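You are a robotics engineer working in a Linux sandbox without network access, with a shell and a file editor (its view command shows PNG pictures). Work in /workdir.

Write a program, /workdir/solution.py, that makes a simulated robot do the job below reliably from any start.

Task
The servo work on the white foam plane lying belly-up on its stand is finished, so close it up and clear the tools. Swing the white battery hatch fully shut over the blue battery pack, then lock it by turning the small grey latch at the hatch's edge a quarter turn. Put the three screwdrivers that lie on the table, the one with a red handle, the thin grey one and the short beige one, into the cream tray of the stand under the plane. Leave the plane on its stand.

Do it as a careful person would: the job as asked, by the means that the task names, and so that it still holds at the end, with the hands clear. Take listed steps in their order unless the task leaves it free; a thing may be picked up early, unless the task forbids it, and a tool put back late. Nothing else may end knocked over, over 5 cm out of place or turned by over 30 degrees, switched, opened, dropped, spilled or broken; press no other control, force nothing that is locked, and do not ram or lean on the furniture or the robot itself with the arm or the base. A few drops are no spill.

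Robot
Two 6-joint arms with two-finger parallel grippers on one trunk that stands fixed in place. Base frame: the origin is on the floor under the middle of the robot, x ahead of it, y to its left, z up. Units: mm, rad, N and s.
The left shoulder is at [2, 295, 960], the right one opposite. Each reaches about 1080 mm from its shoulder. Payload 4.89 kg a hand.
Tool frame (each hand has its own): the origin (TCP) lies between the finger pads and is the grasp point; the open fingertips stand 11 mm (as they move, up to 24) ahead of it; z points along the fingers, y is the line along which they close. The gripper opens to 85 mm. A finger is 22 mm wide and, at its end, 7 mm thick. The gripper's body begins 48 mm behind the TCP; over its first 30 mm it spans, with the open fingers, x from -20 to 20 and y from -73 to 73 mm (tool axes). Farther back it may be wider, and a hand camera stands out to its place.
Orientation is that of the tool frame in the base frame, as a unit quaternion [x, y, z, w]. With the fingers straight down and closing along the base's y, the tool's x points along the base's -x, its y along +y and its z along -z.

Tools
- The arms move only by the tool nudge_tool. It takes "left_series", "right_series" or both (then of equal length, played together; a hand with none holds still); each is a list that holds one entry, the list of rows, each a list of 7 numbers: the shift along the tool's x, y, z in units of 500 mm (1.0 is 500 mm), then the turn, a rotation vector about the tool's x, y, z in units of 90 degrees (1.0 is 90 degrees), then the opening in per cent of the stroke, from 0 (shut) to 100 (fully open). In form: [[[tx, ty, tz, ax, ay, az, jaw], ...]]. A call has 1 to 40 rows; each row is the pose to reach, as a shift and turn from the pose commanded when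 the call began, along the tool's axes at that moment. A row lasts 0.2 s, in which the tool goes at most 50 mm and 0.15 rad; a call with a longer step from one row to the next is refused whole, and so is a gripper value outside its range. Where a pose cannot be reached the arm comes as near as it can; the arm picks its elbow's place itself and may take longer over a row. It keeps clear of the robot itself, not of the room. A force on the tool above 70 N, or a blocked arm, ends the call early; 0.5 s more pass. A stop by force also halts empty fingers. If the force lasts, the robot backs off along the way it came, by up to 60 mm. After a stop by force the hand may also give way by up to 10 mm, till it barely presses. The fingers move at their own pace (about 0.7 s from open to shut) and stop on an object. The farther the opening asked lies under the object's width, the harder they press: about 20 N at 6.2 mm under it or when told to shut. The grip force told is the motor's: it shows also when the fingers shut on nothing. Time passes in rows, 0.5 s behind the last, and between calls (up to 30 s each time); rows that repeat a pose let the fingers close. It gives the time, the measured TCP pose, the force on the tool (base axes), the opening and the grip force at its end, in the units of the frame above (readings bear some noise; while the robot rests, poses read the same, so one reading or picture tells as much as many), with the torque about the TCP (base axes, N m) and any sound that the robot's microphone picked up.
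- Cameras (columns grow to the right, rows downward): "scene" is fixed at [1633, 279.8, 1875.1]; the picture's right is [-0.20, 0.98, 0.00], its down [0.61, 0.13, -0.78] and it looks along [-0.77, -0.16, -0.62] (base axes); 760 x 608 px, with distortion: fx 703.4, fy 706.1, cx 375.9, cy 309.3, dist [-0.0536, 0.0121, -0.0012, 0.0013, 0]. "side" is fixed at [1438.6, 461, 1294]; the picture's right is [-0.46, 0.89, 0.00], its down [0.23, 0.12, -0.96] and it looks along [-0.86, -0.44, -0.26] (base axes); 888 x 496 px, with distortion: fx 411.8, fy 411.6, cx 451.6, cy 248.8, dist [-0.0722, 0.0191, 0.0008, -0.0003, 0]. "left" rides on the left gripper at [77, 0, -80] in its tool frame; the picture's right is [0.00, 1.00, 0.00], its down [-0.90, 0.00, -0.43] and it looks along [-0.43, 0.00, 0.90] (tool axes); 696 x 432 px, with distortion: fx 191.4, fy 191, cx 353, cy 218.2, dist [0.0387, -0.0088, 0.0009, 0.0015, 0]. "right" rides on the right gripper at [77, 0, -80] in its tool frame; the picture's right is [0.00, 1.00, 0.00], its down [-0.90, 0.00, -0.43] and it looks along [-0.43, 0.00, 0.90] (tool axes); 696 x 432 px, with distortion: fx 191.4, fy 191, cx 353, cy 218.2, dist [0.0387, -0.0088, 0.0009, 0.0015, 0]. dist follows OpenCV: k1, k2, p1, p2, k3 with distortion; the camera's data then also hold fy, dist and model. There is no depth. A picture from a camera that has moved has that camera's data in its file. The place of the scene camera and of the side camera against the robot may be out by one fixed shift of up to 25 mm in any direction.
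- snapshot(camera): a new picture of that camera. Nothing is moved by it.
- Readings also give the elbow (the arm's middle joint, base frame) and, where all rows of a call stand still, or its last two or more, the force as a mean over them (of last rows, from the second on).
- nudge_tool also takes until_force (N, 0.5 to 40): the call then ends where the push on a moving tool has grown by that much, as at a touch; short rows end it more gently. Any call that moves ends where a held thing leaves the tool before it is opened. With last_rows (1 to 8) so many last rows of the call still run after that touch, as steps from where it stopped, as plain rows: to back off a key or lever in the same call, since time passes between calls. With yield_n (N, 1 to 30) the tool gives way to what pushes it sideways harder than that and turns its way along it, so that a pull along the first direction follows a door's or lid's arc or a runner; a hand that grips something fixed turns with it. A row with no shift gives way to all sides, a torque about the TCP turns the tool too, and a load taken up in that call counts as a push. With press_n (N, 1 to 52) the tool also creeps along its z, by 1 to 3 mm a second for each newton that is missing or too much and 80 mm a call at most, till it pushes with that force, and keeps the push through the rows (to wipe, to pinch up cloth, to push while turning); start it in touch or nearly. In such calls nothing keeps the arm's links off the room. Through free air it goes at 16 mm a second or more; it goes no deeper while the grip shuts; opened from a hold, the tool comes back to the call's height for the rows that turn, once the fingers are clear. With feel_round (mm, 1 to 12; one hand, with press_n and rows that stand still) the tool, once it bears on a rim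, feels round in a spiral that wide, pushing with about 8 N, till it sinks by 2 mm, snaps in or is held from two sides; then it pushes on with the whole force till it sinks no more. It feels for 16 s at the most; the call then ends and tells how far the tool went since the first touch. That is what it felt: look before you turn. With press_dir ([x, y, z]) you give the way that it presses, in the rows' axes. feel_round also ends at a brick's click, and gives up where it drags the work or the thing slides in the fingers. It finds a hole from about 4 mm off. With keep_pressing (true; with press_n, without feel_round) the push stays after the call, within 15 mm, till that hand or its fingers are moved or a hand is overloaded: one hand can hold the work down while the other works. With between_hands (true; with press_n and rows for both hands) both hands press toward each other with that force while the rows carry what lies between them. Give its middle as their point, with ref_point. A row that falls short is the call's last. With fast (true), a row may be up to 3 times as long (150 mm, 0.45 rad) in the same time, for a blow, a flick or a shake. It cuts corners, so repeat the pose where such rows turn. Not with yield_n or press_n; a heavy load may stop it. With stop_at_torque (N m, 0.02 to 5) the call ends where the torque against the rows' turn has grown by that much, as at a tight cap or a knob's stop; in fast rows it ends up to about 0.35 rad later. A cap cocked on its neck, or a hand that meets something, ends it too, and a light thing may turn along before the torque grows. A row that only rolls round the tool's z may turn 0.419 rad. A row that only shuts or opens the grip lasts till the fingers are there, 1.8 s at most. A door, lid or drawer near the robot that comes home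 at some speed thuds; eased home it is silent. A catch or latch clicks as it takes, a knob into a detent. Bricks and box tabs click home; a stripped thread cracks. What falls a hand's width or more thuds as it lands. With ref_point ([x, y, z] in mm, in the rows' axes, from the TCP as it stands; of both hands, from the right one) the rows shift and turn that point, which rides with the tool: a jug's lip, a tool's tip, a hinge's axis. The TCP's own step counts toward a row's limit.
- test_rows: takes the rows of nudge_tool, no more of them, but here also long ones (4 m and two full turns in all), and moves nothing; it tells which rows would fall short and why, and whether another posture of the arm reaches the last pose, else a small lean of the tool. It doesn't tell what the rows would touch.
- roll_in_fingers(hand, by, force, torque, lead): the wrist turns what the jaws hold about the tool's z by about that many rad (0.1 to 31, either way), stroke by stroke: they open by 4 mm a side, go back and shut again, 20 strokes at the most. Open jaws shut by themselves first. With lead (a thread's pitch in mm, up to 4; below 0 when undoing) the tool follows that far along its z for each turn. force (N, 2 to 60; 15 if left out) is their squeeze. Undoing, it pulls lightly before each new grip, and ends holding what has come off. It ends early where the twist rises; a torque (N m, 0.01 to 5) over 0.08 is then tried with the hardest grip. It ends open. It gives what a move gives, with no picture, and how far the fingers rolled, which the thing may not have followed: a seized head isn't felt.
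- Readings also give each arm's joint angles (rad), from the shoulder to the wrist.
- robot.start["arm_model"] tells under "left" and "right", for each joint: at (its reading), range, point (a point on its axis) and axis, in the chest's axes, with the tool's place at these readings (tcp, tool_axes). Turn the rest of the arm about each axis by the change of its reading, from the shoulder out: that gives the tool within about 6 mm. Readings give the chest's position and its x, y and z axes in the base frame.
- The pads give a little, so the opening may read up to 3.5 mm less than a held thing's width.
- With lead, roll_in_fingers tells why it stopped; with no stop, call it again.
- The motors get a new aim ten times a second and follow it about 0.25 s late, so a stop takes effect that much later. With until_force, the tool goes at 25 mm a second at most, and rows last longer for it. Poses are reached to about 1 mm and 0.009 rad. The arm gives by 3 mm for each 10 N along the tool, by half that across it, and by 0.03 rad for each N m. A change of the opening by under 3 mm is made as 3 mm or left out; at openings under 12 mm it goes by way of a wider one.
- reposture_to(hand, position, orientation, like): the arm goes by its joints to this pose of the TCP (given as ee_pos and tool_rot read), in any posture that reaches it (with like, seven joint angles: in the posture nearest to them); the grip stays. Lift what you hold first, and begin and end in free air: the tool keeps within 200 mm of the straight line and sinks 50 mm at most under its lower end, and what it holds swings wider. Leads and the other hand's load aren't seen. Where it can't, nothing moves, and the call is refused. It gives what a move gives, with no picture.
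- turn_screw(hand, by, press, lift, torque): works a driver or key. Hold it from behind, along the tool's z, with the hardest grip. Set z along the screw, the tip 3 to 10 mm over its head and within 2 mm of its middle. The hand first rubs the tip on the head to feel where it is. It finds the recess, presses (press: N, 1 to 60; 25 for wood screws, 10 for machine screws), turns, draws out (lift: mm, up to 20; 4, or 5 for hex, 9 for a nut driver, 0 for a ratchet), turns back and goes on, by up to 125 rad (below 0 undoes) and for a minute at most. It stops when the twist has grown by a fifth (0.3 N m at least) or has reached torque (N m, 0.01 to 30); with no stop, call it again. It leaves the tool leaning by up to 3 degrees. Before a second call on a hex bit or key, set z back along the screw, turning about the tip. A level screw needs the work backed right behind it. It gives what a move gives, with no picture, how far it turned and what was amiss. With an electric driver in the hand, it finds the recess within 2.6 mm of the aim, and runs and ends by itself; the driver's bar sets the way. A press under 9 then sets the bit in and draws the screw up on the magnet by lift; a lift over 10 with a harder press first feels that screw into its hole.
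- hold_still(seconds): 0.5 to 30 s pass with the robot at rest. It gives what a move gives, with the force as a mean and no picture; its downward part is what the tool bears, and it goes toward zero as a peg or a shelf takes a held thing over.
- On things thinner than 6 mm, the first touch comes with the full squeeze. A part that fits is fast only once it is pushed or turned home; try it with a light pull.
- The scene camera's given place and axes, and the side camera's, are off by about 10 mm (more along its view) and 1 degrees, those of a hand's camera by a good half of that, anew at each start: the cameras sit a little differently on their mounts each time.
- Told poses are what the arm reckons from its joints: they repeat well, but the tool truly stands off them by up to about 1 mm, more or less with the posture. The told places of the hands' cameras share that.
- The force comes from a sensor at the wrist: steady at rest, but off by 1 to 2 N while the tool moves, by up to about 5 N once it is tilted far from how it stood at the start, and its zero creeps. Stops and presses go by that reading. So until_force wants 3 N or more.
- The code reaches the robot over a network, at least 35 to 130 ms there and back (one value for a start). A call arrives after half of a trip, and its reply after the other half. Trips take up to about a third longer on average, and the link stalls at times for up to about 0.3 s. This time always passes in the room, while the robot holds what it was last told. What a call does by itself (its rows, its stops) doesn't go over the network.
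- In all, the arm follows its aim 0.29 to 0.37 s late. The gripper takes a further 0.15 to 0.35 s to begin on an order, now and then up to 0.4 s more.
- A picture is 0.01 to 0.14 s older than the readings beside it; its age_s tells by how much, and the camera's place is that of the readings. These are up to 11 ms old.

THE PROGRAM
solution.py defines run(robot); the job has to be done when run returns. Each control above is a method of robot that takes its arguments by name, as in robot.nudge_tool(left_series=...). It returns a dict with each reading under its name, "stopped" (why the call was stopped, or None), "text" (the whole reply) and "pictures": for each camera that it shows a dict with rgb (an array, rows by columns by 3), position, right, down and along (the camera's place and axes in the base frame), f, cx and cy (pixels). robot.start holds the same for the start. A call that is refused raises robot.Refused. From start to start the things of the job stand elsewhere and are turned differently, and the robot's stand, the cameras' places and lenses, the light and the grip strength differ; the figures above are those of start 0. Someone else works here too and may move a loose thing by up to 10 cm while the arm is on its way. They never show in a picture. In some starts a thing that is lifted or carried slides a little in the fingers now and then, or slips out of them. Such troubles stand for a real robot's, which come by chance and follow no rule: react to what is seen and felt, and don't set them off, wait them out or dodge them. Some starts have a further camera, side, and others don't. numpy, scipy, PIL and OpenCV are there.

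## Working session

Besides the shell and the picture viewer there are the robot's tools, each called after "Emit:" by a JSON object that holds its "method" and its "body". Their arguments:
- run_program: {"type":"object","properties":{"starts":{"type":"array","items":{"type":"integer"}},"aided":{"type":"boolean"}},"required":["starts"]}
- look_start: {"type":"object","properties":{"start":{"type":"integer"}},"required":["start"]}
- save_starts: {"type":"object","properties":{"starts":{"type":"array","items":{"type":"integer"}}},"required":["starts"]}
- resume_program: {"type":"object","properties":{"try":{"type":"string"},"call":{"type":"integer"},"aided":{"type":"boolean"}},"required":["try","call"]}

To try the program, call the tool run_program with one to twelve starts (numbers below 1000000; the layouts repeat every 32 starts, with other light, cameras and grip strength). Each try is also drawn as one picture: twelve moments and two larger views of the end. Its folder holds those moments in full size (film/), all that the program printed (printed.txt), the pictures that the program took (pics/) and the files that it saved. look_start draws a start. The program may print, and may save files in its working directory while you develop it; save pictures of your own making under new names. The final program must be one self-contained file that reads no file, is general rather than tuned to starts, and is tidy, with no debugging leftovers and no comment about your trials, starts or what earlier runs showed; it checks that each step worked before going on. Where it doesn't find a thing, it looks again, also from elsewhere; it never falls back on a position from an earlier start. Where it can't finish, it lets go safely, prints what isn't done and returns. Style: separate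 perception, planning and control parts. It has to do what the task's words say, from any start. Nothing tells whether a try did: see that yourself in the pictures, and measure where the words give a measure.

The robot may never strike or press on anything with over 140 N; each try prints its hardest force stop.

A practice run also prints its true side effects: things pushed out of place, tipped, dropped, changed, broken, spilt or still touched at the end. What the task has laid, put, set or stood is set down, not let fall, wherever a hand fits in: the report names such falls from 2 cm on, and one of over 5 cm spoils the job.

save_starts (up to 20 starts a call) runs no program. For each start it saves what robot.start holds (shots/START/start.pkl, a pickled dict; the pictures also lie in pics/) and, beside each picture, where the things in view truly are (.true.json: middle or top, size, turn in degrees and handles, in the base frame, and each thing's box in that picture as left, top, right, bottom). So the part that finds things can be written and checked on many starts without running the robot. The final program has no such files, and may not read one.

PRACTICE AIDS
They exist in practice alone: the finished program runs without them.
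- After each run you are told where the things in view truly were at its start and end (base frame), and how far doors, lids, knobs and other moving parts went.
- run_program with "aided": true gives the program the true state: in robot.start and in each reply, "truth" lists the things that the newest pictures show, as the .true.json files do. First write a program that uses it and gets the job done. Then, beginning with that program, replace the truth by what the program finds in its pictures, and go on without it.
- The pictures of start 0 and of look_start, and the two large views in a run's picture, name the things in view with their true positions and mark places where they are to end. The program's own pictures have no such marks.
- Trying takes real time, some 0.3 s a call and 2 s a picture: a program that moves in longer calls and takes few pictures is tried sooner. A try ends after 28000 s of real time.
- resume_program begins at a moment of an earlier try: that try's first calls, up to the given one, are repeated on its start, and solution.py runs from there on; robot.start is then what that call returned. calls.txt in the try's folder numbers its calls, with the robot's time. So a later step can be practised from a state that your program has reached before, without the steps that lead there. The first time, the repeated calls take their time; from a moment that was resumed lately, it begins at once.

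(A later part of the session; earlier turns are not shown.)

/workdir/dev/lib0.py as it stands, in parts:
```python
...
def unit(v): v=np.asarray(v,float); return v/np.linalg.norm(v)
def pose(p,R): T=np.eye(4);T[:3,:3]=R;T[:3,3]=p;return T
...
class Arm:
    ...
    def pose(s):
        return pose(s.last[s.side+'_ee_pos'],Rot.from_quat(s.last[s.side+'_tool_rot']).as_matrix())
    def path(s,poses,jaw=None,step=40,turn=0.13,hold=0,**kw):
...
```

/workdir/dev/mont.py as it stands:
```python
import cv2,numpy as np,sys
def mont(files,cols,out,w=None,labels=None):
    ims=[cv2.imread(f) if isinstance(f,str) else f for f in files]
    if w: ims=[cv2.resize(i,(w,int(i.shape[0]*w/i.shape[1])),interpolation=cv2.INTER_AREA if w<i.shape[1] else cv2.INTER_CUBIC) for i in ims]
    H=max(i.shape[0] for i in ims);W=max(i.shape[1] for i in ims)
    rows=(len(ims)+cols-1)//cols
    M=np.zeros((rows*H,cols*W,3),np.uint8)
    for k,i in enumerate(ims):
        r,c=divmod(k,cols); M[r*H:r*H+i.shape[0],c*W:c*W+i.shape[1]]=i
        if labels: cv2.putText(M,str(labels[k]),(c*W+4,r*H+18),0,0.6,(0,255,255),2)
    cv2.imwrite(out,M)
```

View /workdir/out/a.png

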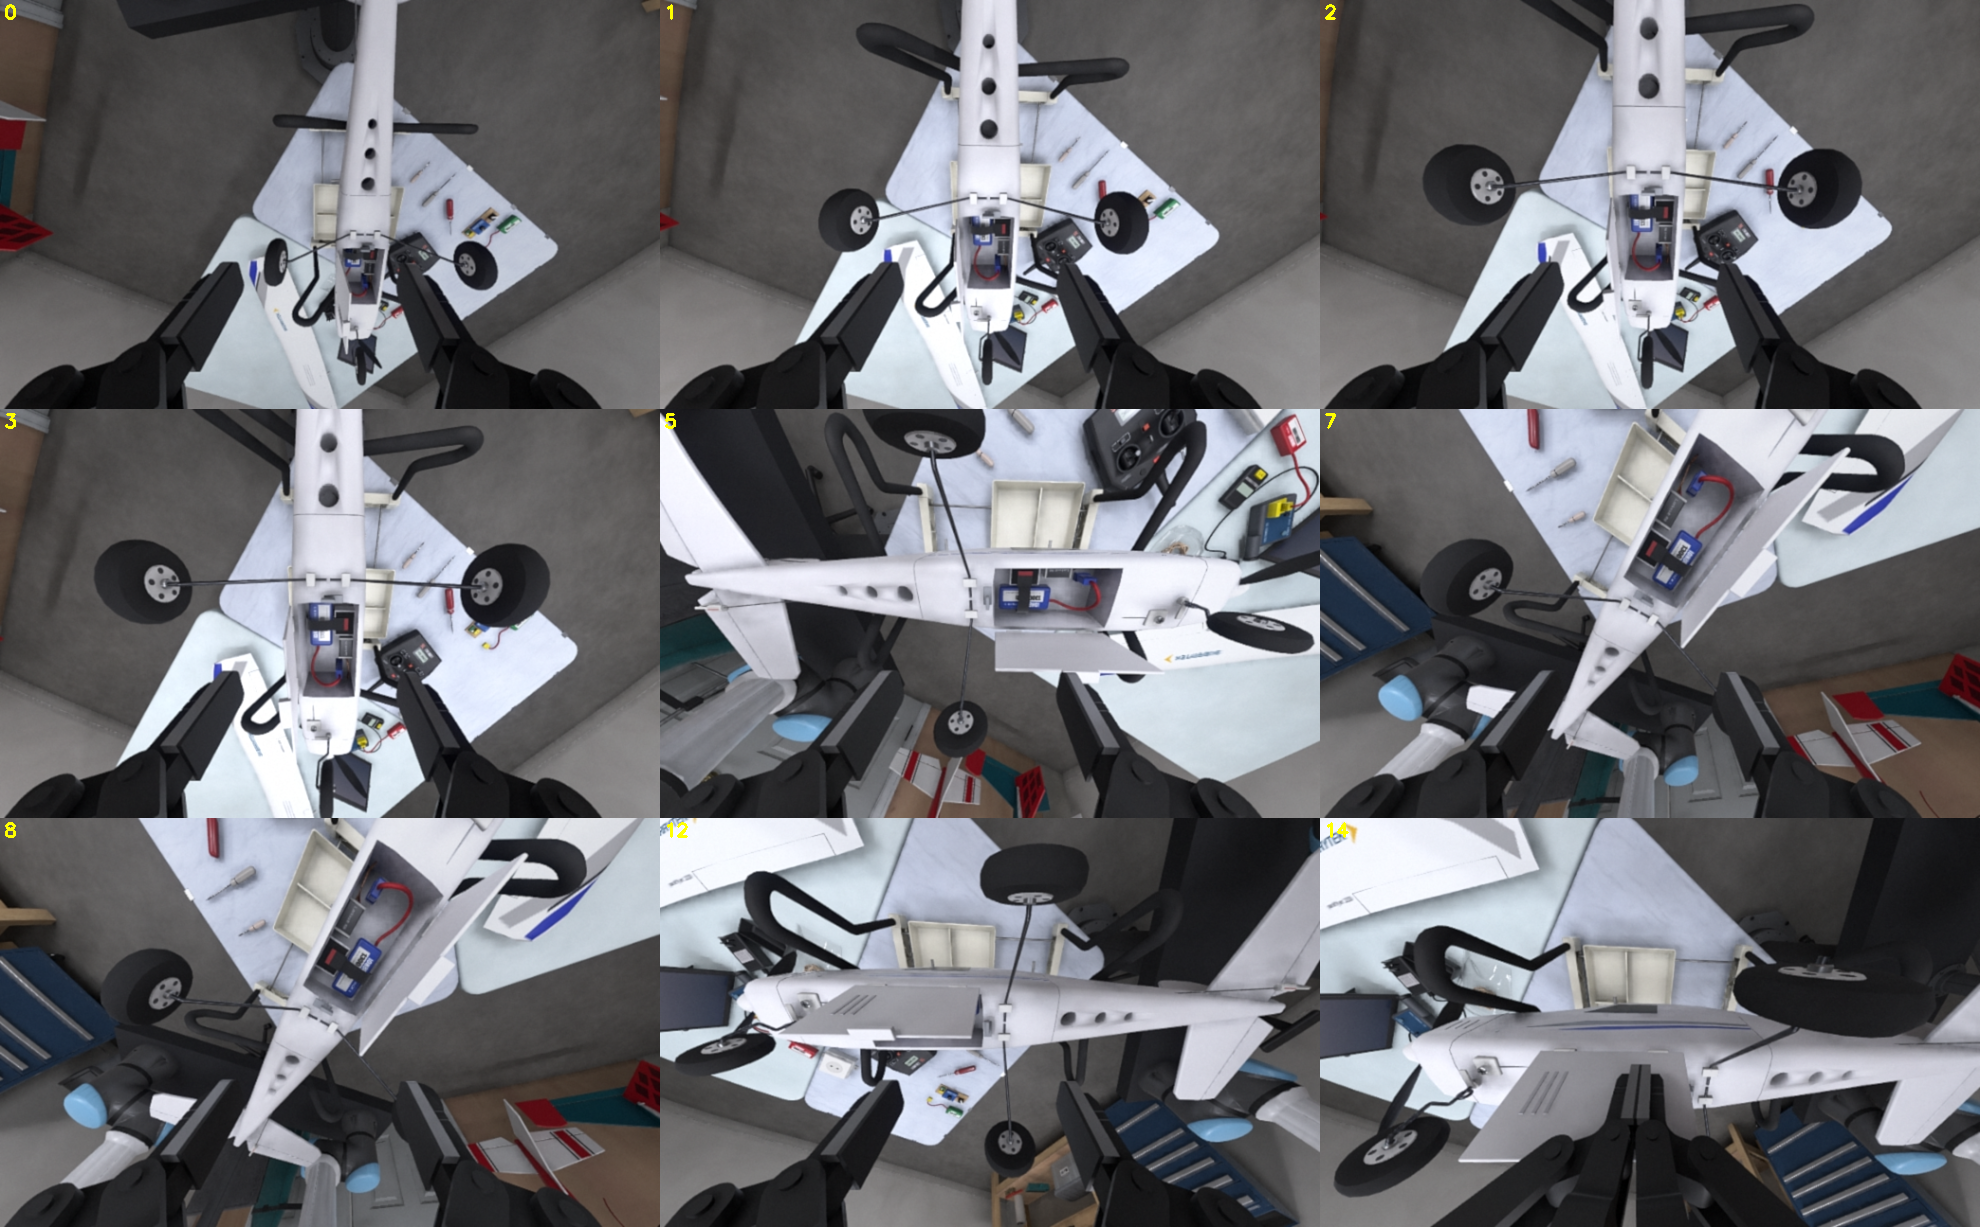

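View /workdir/out/b.png

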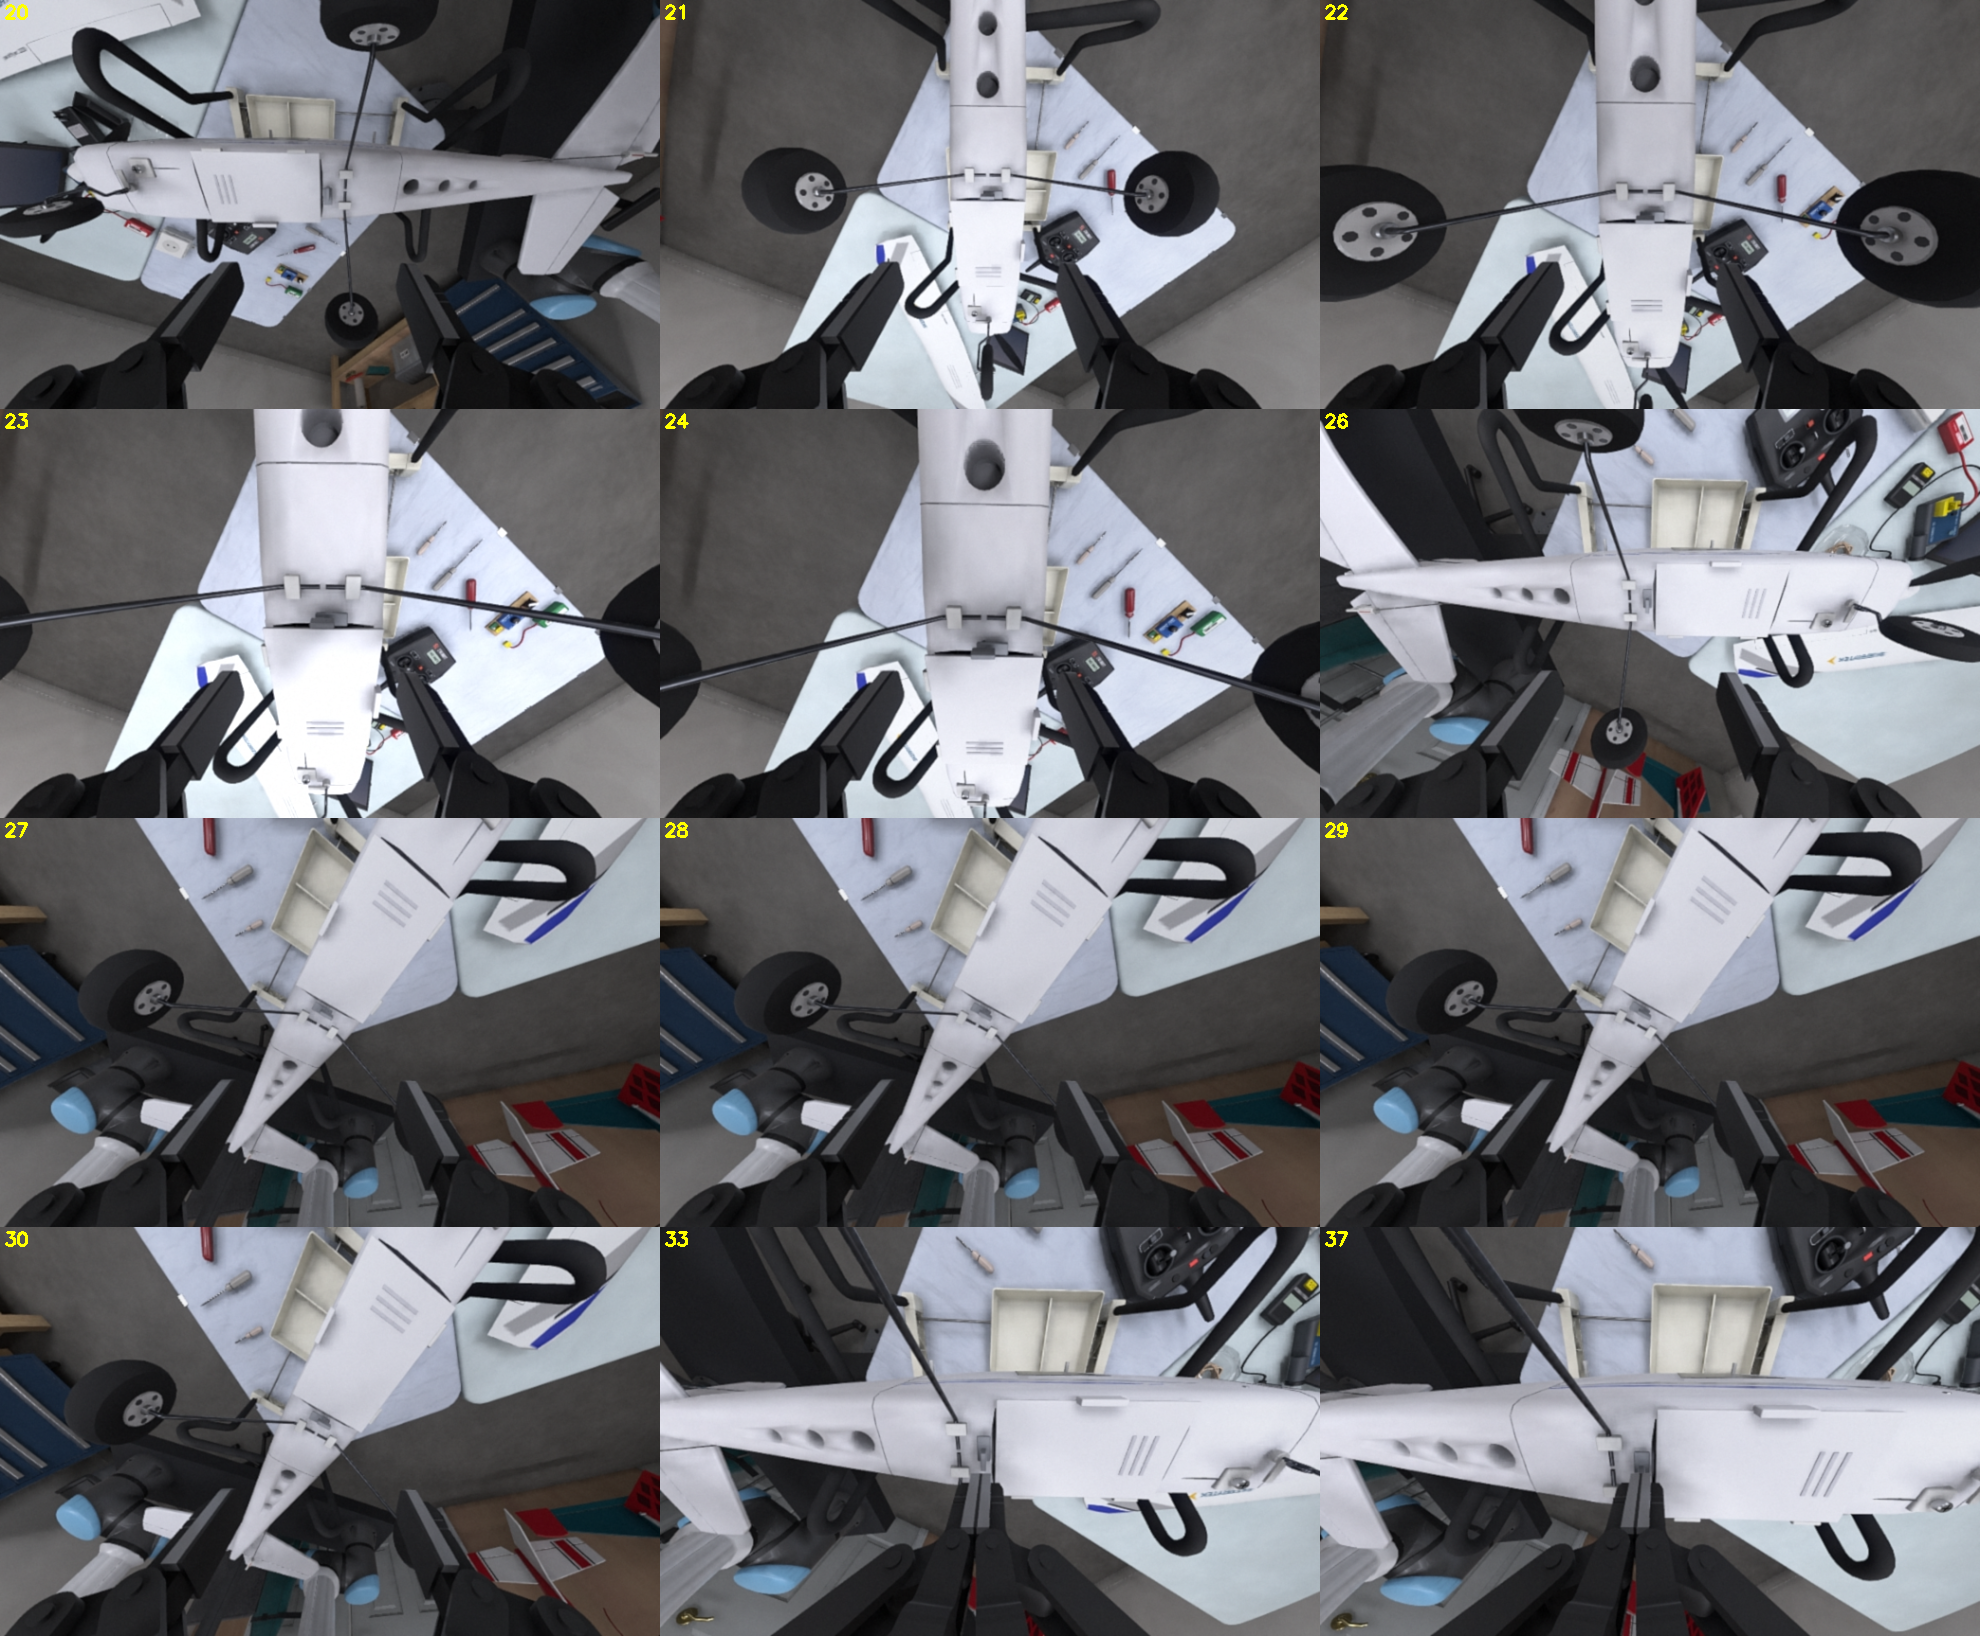

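```bash
cd /workdir; cat > dev/cam0.py <<'E'
import numpy as np, cv2, pickle, json, sys
from scipy.spatial.transform import Rotation as Rot
sys.path.insert(0,'/workdir/dev')
from mont import mont
from lib0 import pose,unit,down
def KD(p): return np.array([[p['f'],0,p['cx']],[0,p['fy'],p['cy']],[0,0,1.]]),np.array(p['dist'],float)
def campose(p):
    R=np.c_[p['right'],p['down'],p['along']]; U,_,V=np.linalg.svd(R); return pose(p['position'],U@V)
def proj(p,X,T=None):
    T=campose(p) if T is None else T
    Xc=(np.asarray(X,float).reshape(-1,3)-T[:3,3])@T[:3,:3]
    x=Xc[:,0]/Xc[:,2];y=Xc[:,1]/Xc[:,2];k1,k2,p1,p2,k3=p['dist'];r=x*x+y*y;g=1+k1*r+k2*r*r+k3*r**3
    return np.c_[p['f']*(x*g+2*p1*x*y+p2*(r+2*x*x))+p['cx'],p['fy']*(y*g+p1*(r+2*y*y)+2*p2*x*y)+p['cy']]
y=unit([43,248,6]); x=unit([0.984,-0.1735,-0.047]); z=unit(np.cross(x,y)); x=np.cross(y,z)
P6=pose(np.array([649.3,-89,1126]),np.c_[x,y,z])
def crop(p,uv,h=40,k=6):
    u,v=np.round(uv).astype(int); im=cv2.copyMakeBorder(p['rgb'][...,::-1],200,200,200,200,0)
    return cv2.resize(im[v-h+200:v+h+200,u-h+200:u+h+200],None,fx=k,fy=k,interpolation=cv2.INTER_CUBIC)
E
python3 -c "
import sys; sys.path.insert(0,'dev')
from cam0 import *
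L=pickle.load(open('runs/004_start6/log.pkl','rb'))
ims=[]
ids=[3,5,7,12,20,22,23,24,27,32,33,42]
for i in ids:
  p=L[i][2]['pictures']['right']; ims.append(crop(p,proj(p,P6[:3,3])[0],40,6))
mont(ims,4,'out/a.png',None,ids)
ims=[];lab=[]
for s in range(8):
  d=pickle.load(open(f'shots/{s}/start.pkl','rb'))
  for c in ('left','right'):
    p=d['pictures'][c]; ims.append((255*(p['rgb'][200:,:,::-1]/255.)**0.6).astype(np.uint8)); lab.append(f'{s}{c} {p[\"f\"]} {p[\"cx\"]} {p[\"cy\"]}')
mont(ims,3,'out/b.png',660,lab)
"
```

```text
(no output)
```

View /workdir/out/a.png

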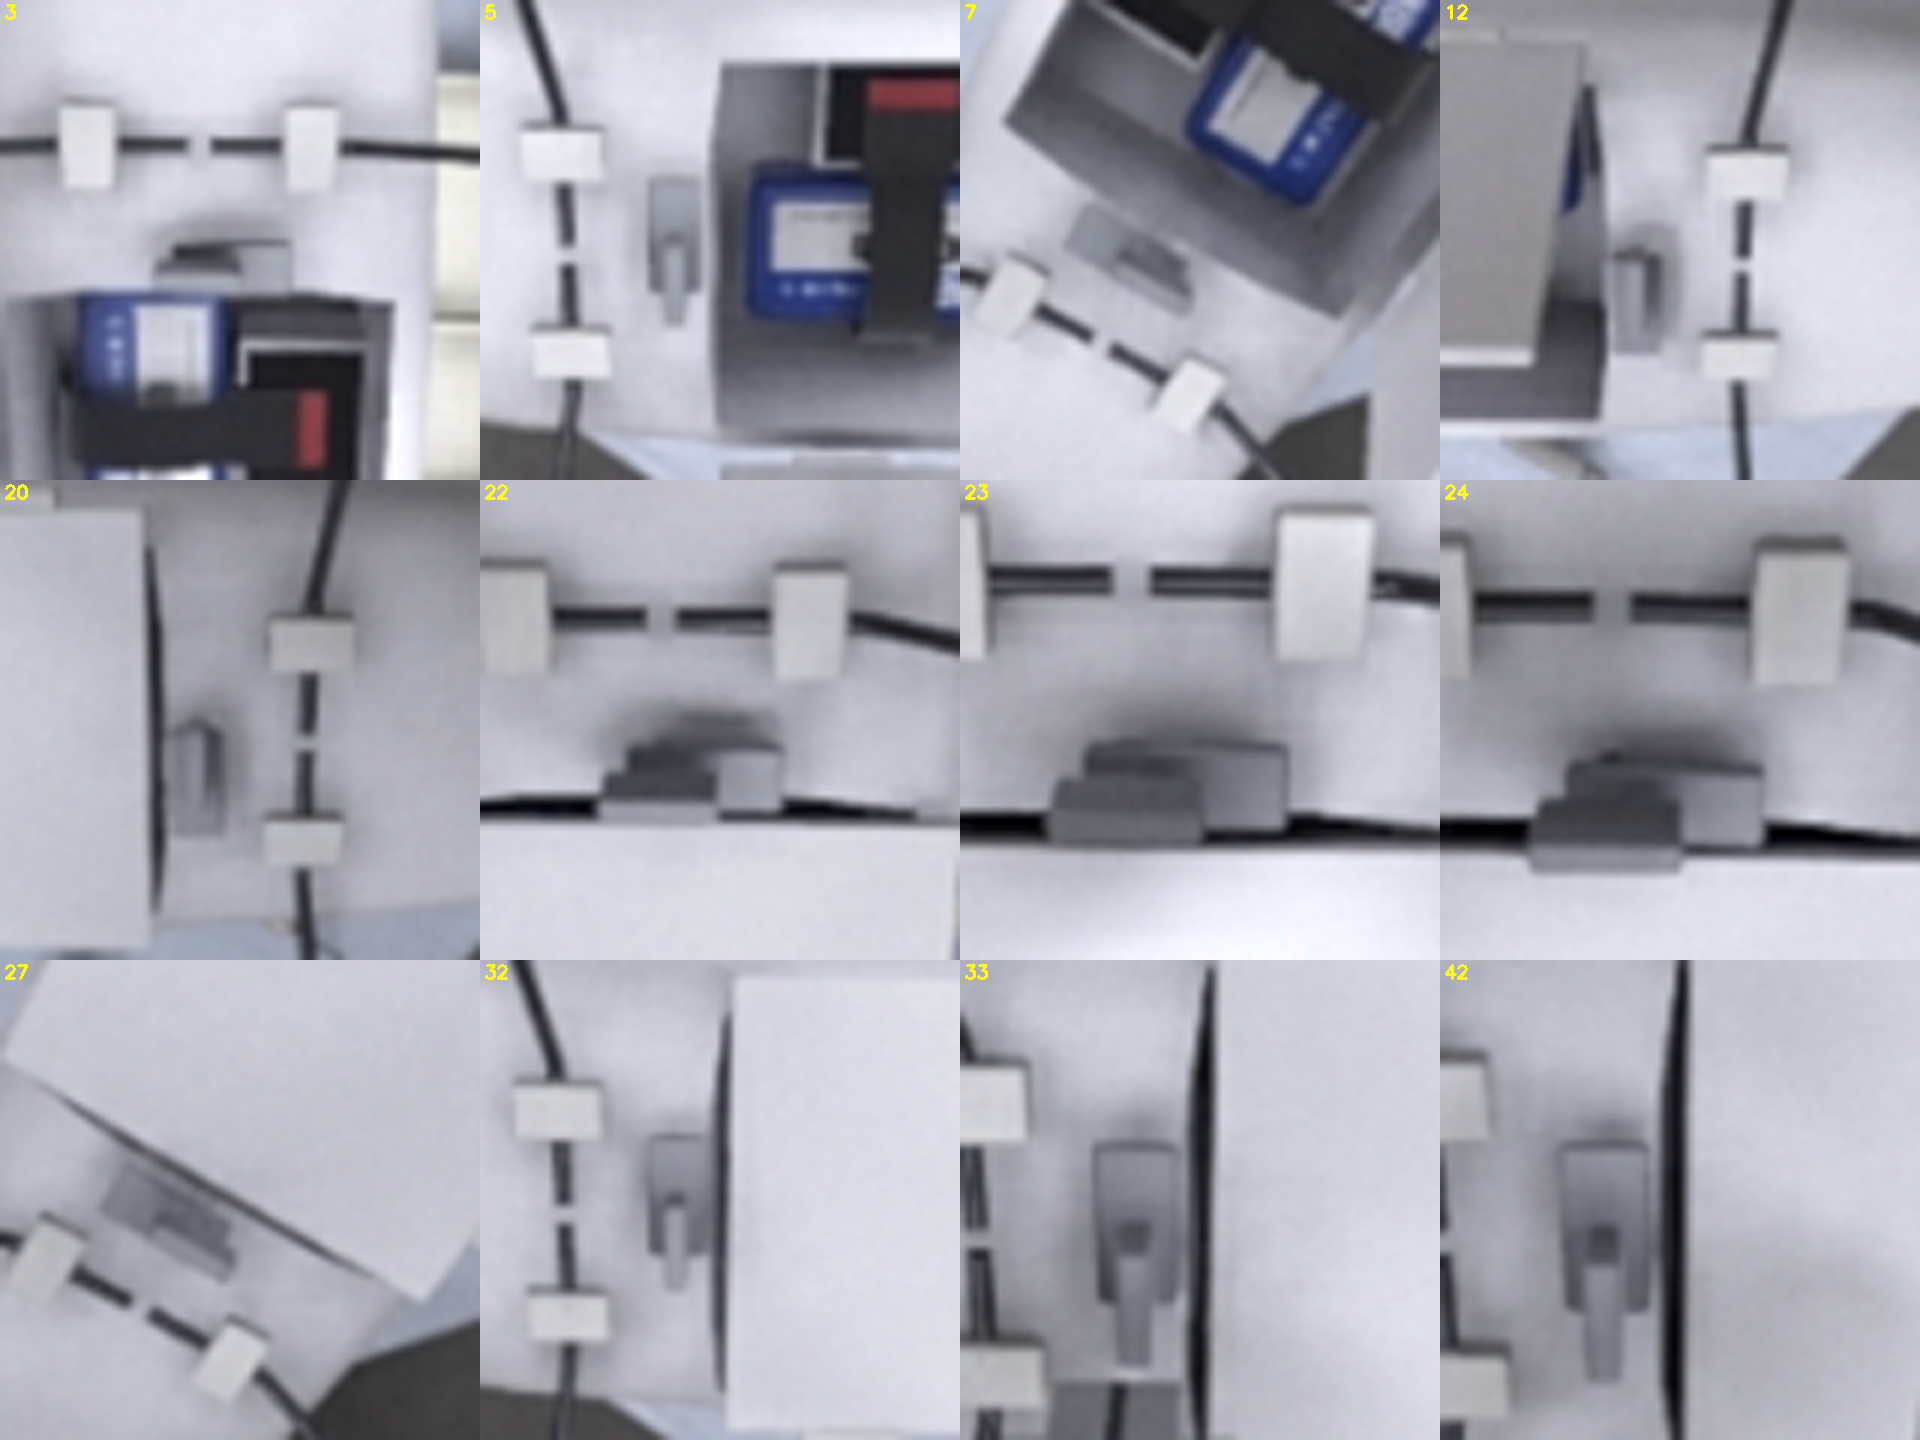

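View /workdir/out/b.png

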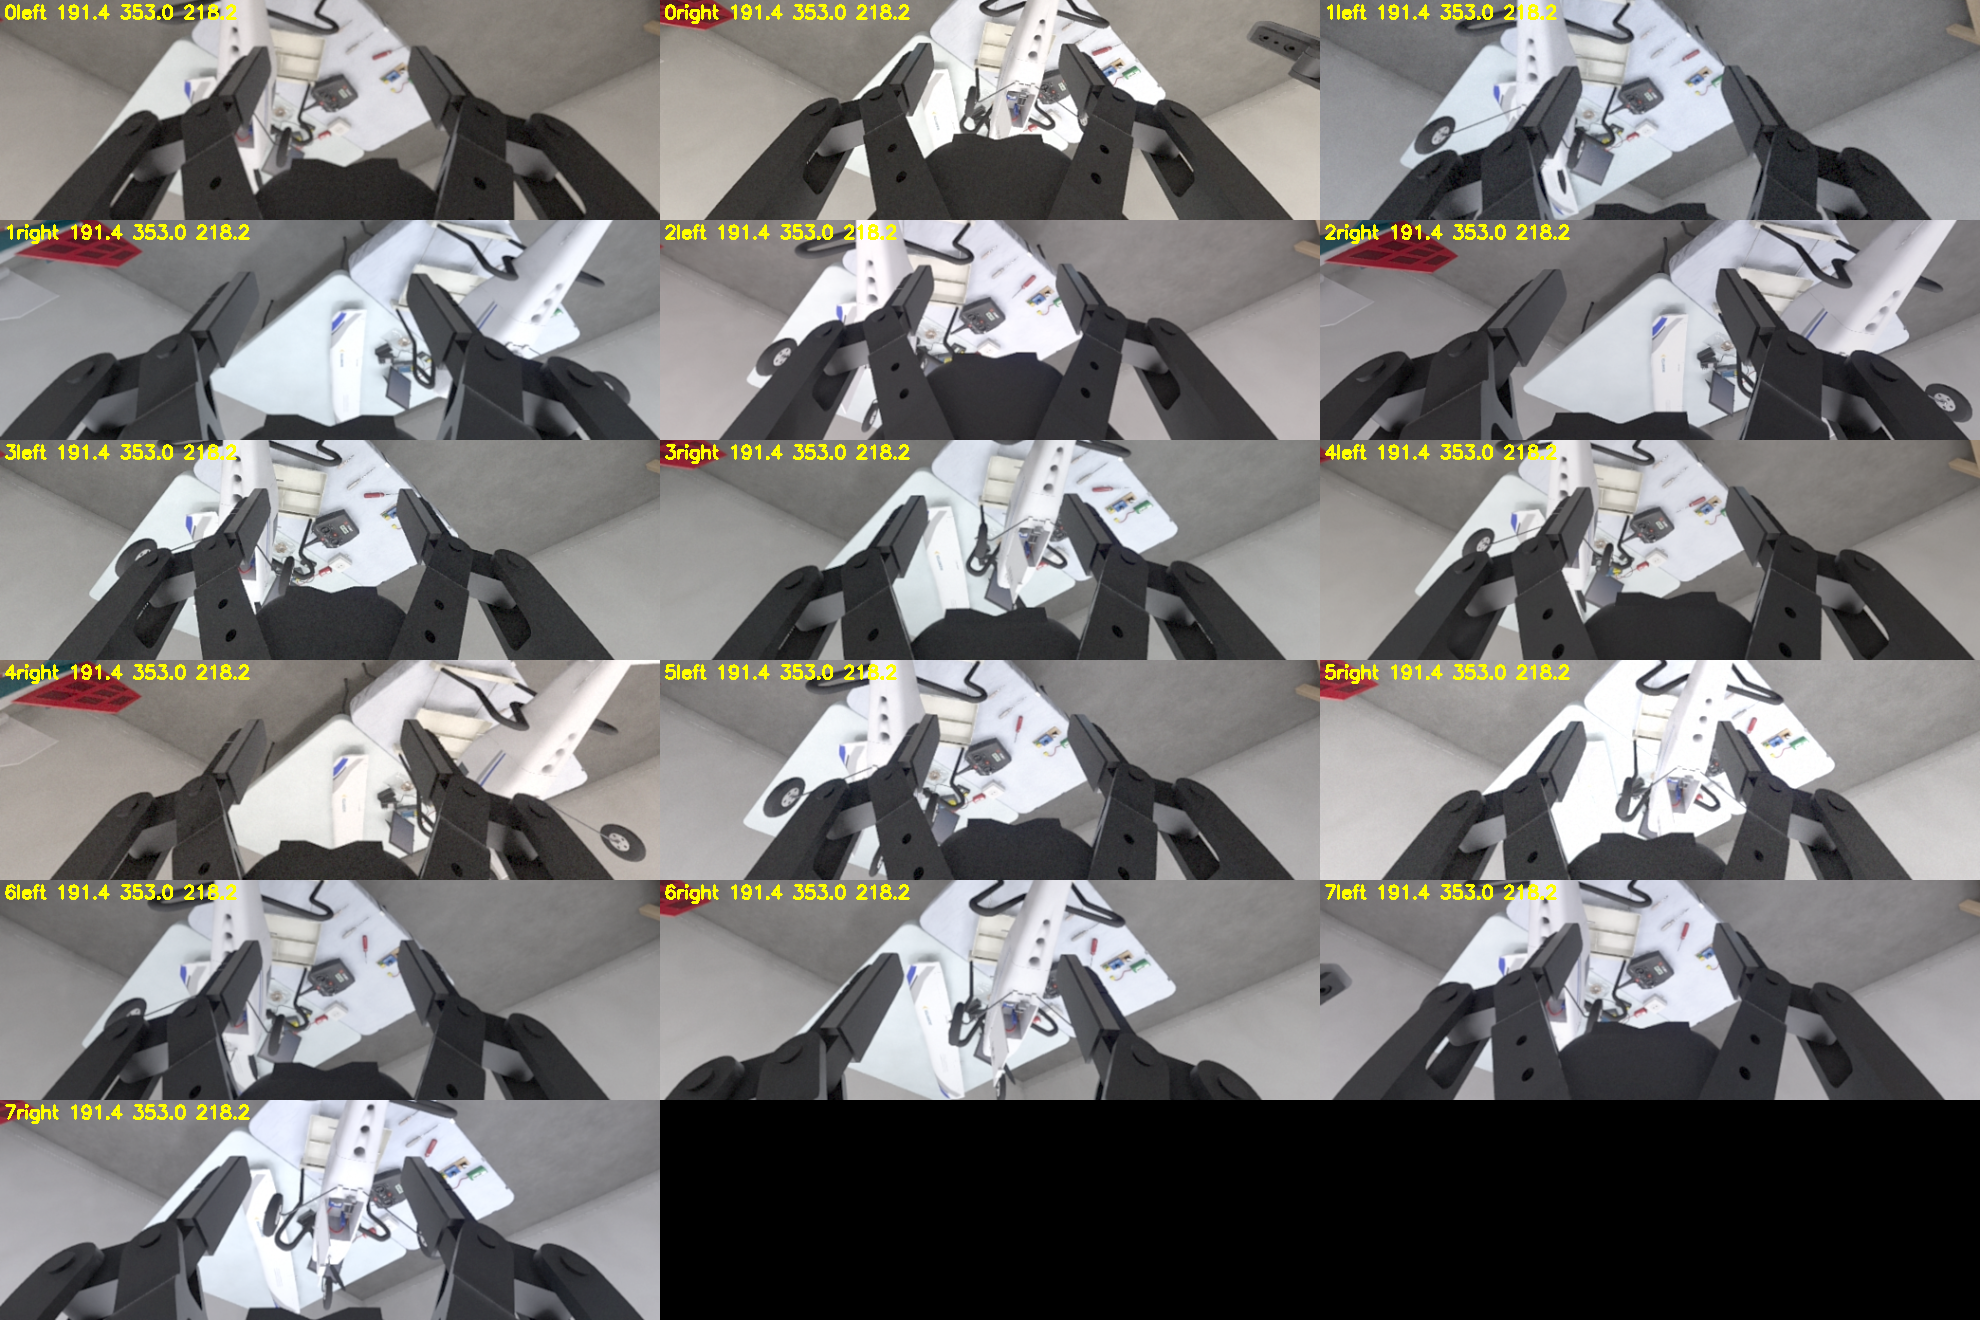

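```bash
cd /workdir; cat > dev/ba0.py <<'E'
from cam0 import *
from scipy.optimize import least_squares
import itertools,time
sift=cv2.SIFT_create(contrastThreshold=0.02,enable_precise_upscale=True)
def feats(p):
    g=cv2.cvtColor(p['rgb'],cv2.COLOR_RGB2GRAY)
    g=(255*(g/255.)**0.7).astype(np.uint8)
    m=np.full(g.shape,255,np.uint8)
    k,d=sift.detectAndCompute(g,m)
    uv=np.array([q.pt for q in k]); K,D=KD(p)
    n=cv2.undistortPointsIter(uv.reshape(-1,1,2),K,D,None,None,(3,30,1e-6)).reshape(-1,2)
    d=np.sqrt(d/d.sum(1,keepdims=True))
    return uv,np.c_[n,np.ones(len(n))],d
def corr(x): return pose(x[:3],Rot.from_rotvec(x[3:]/100).as_matrix())
def samp(Ta,Tb,a,b):
    D=np.linalg.inv(Tb)@Ta; t=D[:3,3]; E=np.array([[0,-t[2],t[1]],[t[2],0,-t[0]],[-t[1],t[0],0]])@D[:3,:3]
    Ea=a@E.T; Eb=b@E
    return 191*(b*Ea).sum(1)/np.sqrt(Ea[:,0]**2+Ea[:,1]**2+Eb[:,0]**2+Eb[:,1]**2)
def calib(ps,F=None,verb=True):
    F=F or [feats(p) for p in ps]; Ts=[campose(p) for p in ps]; pairs=[]
    for i,j in itertools.combinations(range(len(ps)),2):
        if np.linalg.norm(Ts[i][:3,3]-Ts[j][:3,3])<25: continue
        S=F[i][2]@F[j][2].T; b=S.argmax(1); a=S.argmax(0); s=np.sort(S,1)
        d1=np.sqrt(np.maximum(2-2*s[:,-1],0)); d2=np.sqrt(2-2*s[:,-2])
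        ok=(a[b]==np.arange(len(b)))&(d1<0.8*d2)&(np.linalg.norm(F[i][0]-F[j][0][b],axis=1)>3)
        A=F[i][1][ok];B=F[j][1][b[ok]]
        e=samp(Ts[i],Ts[j],A,B); k=abs(e)<20
        if k.sum()>5: pairs.append((i,j,A[k],B[k]))
    def res(x):
        C=corr(x); return np.concatenate([samp(Ts[i]@C,Ts[j]@C,A,B) for i,j,A,B in pairs]+[x/np.array([8,8,12,1.5,1.5,1.5])*0.3])
    x=np.zeros(6)
    for sc in (4,1.5,0.5):
        r=least_squares(res,x,loss='cauchy',f_scale=sc); x=r.x
    e=res(x); inl=abs(e)<1
    sd=np.sqrt(np.diag(np.linalg.inv(r.jac.T@r.jac)))*0.35
    if verb: print('x',np.round(x,2),'sd',np.round(sd,2),'n',len(e),inl.sum(),'med',np.round(np.median(abs(e)),2))
    return x
if __name__=='__main__':
    L=pickle.load(open('runs/004_start6/log.pkl','rb'))
    R={i:r['pictures']['right'] for i,(t,c,r) in enumerate(L) if c=='right'}
    t=time.time();F={i:feats(p) for i,p in R.items()}; print(time.time()-t,[len(f[0]) for f in F.values()])
    for ids in ([0,1,2,3,4,5,6,7,11,12],[20,21,22,23,24,26,27,32,33],[0,2,4,5],[0,2,11,12],[1,3,4,11],[0,1,3,4,5,11,12],[21,22,26,32]):
        print(ids,end=' ');calib([R[i] for i in ids],[F[i] for i in ids])
    L=pickle.load(open('runs/003_start6/log.pkl','rb'))
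    R={i:r['pictures']['left'] for i,(t,c,r) in enumerate(L) if c=='left'}; print(list(R))
    for ids in ([12,13,14,15,16,17],[12,13,15,17],[13,14,15,16]):
        print(ids,end=' ');calib([R[i] for i in ids])
E
PYTHONPATH=dev python3 dev/ba0.py
```

```text
Traceback (most recent call last):
  File "/workdir/dev/ba0.py", line 1, in <module>
    from cam0 import *
  File "/workdir/dev/cam0.py", line 1, in <module>
    import numpy as np, cv2, pickle, json, sys
ModuleNotFoundError: No module named 'cv2'
```

```bash
cd /workdir; echo $PYTHONPATH; python3 dev/ba0.py
```

```text
3.185023546218872 [888, 915, 929, 890, 1245, 1416, 1286, 1132, 1178, 1431, 875, 1317, 1206, 1078, 1054, 1220, 821, 893, 740, 762, 828, 1379, 1006, 1008, 987, 1006, 1003, 1366, 1086, 1018, 956, 1060, 1021, 1073, 1073, 1129]
[0, 1, 2, 3, 4, 5, 6, 7, 11, 12] x [ 7.91 -2.96  8.39 -0.16  0.35 -0.61] sd [0.09 0.39 1.19 0.03 0.04 0.08] n 2003 1401 med 0.39
[20, 21, 22, 23, 24, 26, 27, 32, 33] x [ 7.03  2.24 -2.72 -0.25  0.7  -1.25] sd [0.34 3.23 6.84 0.04 0.19 0.41] n 1486 972 med 0.47
[0, 2, 4, 5] x [ 7.72  2.25  5.11 -0.02  0.25 -0.4 ] sd [ 0.19  5.94 12.11  0.07  0.08  0.16] n 328 254 med 0.32
[0, 2, 11, 12] x [ 8.57  1.36 -1.83 -0.24  0.27 -0.45] sd [0.24 4.68 9.87 0.09 0.08 0.15] n 310 233 med 0.29
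[1, 3, 4, 11] x [ 7.7  -3.04  7.02 -0.26  0.45 -0.46] sd [0.25 0.52 2.16 0.1  0.12 0.27] n 430 333 med 0.29
[0, 1, 3, 4, 5, 11, 12] x [ 7.74 -2.92  7.9  -0.17  0.43 -0.73] sd [0.12 0.39 1.2  0.04 0.05 0.11] n 1079 784 med 0.36
[21, 22, 26, 32] x [ 7.74 -0.24  3.24 -0.14  0.38 -0.7 ] sd [ 1.45  4.87 10.17  0.12  0.82  1.7 ] n 247 176 med 0.32
[0, 1, 2, 3, 4, 5, 6, 7, 8, 11, 12, 13, 14, 15, 16, 17]
[12, 13, 14, 15, 16, 17] x [ 2.36 -1.03  0.86  0.76  0.74 -0.02] sd [0.28 0.41 0.57 0.06 0.08 0.13] n 647 469 med 0.41
[12, 13, 15, 17] x [ 1.92  1.37 -4.32  0.71  0.87 -0.1 ] sd [ 0.42  5.14 10.88  0.08  0.16  0.3 ] n 350 264 med 0.37
[13, 14, 15, 16] x [ 2.42  0.34  0.2   1.03  0.65 -0.3 ] sd [0.45 0.73 0.83 0.15 0.13 0.24] n 284 204 med 0.43
```

```bash
cd /workdir; cat >> dev/cam0.py <<'E'
def corr(x): x=np.array(x,float); return pose(x[:3],Rot.from_rotvec(x[3:]/100).as_matrix())
def ortho(p,C,F,xr,yr,z,res,grid=None):
    xs=np.arange(xr[0],xr[1],res); ys=np.arange(yr[1],yr[0],-res)
    X,Y=np.meshgrid(xs,ys); Q=np.c_[X.ravel(),Y.ravel(),np.full(X.size,z)]@F[:3,:3].T+F[:3,3]
    T=campose(p)@C; uv=proj(p,Q,T); Xc=(Q-T[:3,3])@T[:3,:3]
    uv[(Xc[:,2]<=0)|(np.hypot(Xc[:,0],Xc[:,1])>2.3*Xc[:,2])]=-10
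    uv=uv.reshape(*X.shape,2).astype(np.float32)
    im=cv2.remap(p['rgb'][...,::-1].copy(),uv[...,0],uv[...,1],cv2.INTER_CUBIC)
    if grid:
        o=im.copy()
        for g in np.arange(np.ceil(xr[0]/grid)*grid,xr[1],grid):
            c=int(round((g-xr[0])/res)); cv2.line(o,(c,0),(c,len(ys)),(0,200,0),1); cv2.putText(im,'%g'%g,(c+2,len(ys)-4),0,0.4,(0,0,255),1);cv2.putText(o,'%g'%g,(c+2,len(ys)-4),0,0.4,(0,0,255),1)
        for g in np.arange(np.ceil(yr[0]/grid)*grid,yr[1],grid):
            c=int(round((yr[1]-g)/res)); cv2.line(o,(0,c),(len(xs),c),(0,200,0),1); cv2.putText(im,'%g'%g,(2,c-2),0,0.4,(0,0,255),1);cv2.putText(o,'%g'%g,(2,c-2),0,0.4,(0,0,255),1)
        im=cv2.addWeighted(im,0.6,o,0.4,0)
    return im
E
cat > dev/t.py <<'E'
from cam0 import *
L=pickle.load(open('runs/004_start6/log.pkl','rb'))
R={i:r['pictures']['right'] for i,(t,c,r) in enumerate(L) if c=='right'}
C=corr([ 7.91,-2.96,8.39,-0.16,0.35,-0.61])
ids=[2,5,7,20,26,33]
mont([ortho(R[i],C,P6,(-240,260),(-80,80),0,0.5,20) for i in ids],2,'out/a.png',None,ids)
ids=[3,5,12,23,33,27]
mont([ortho(R[i],C,P6,(-45,25),(-45,45),0,0.125,10) for i in ids],3,'out/b.png',None,ids)
E
python3 dev/t.py
```

```text
(no output)
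```

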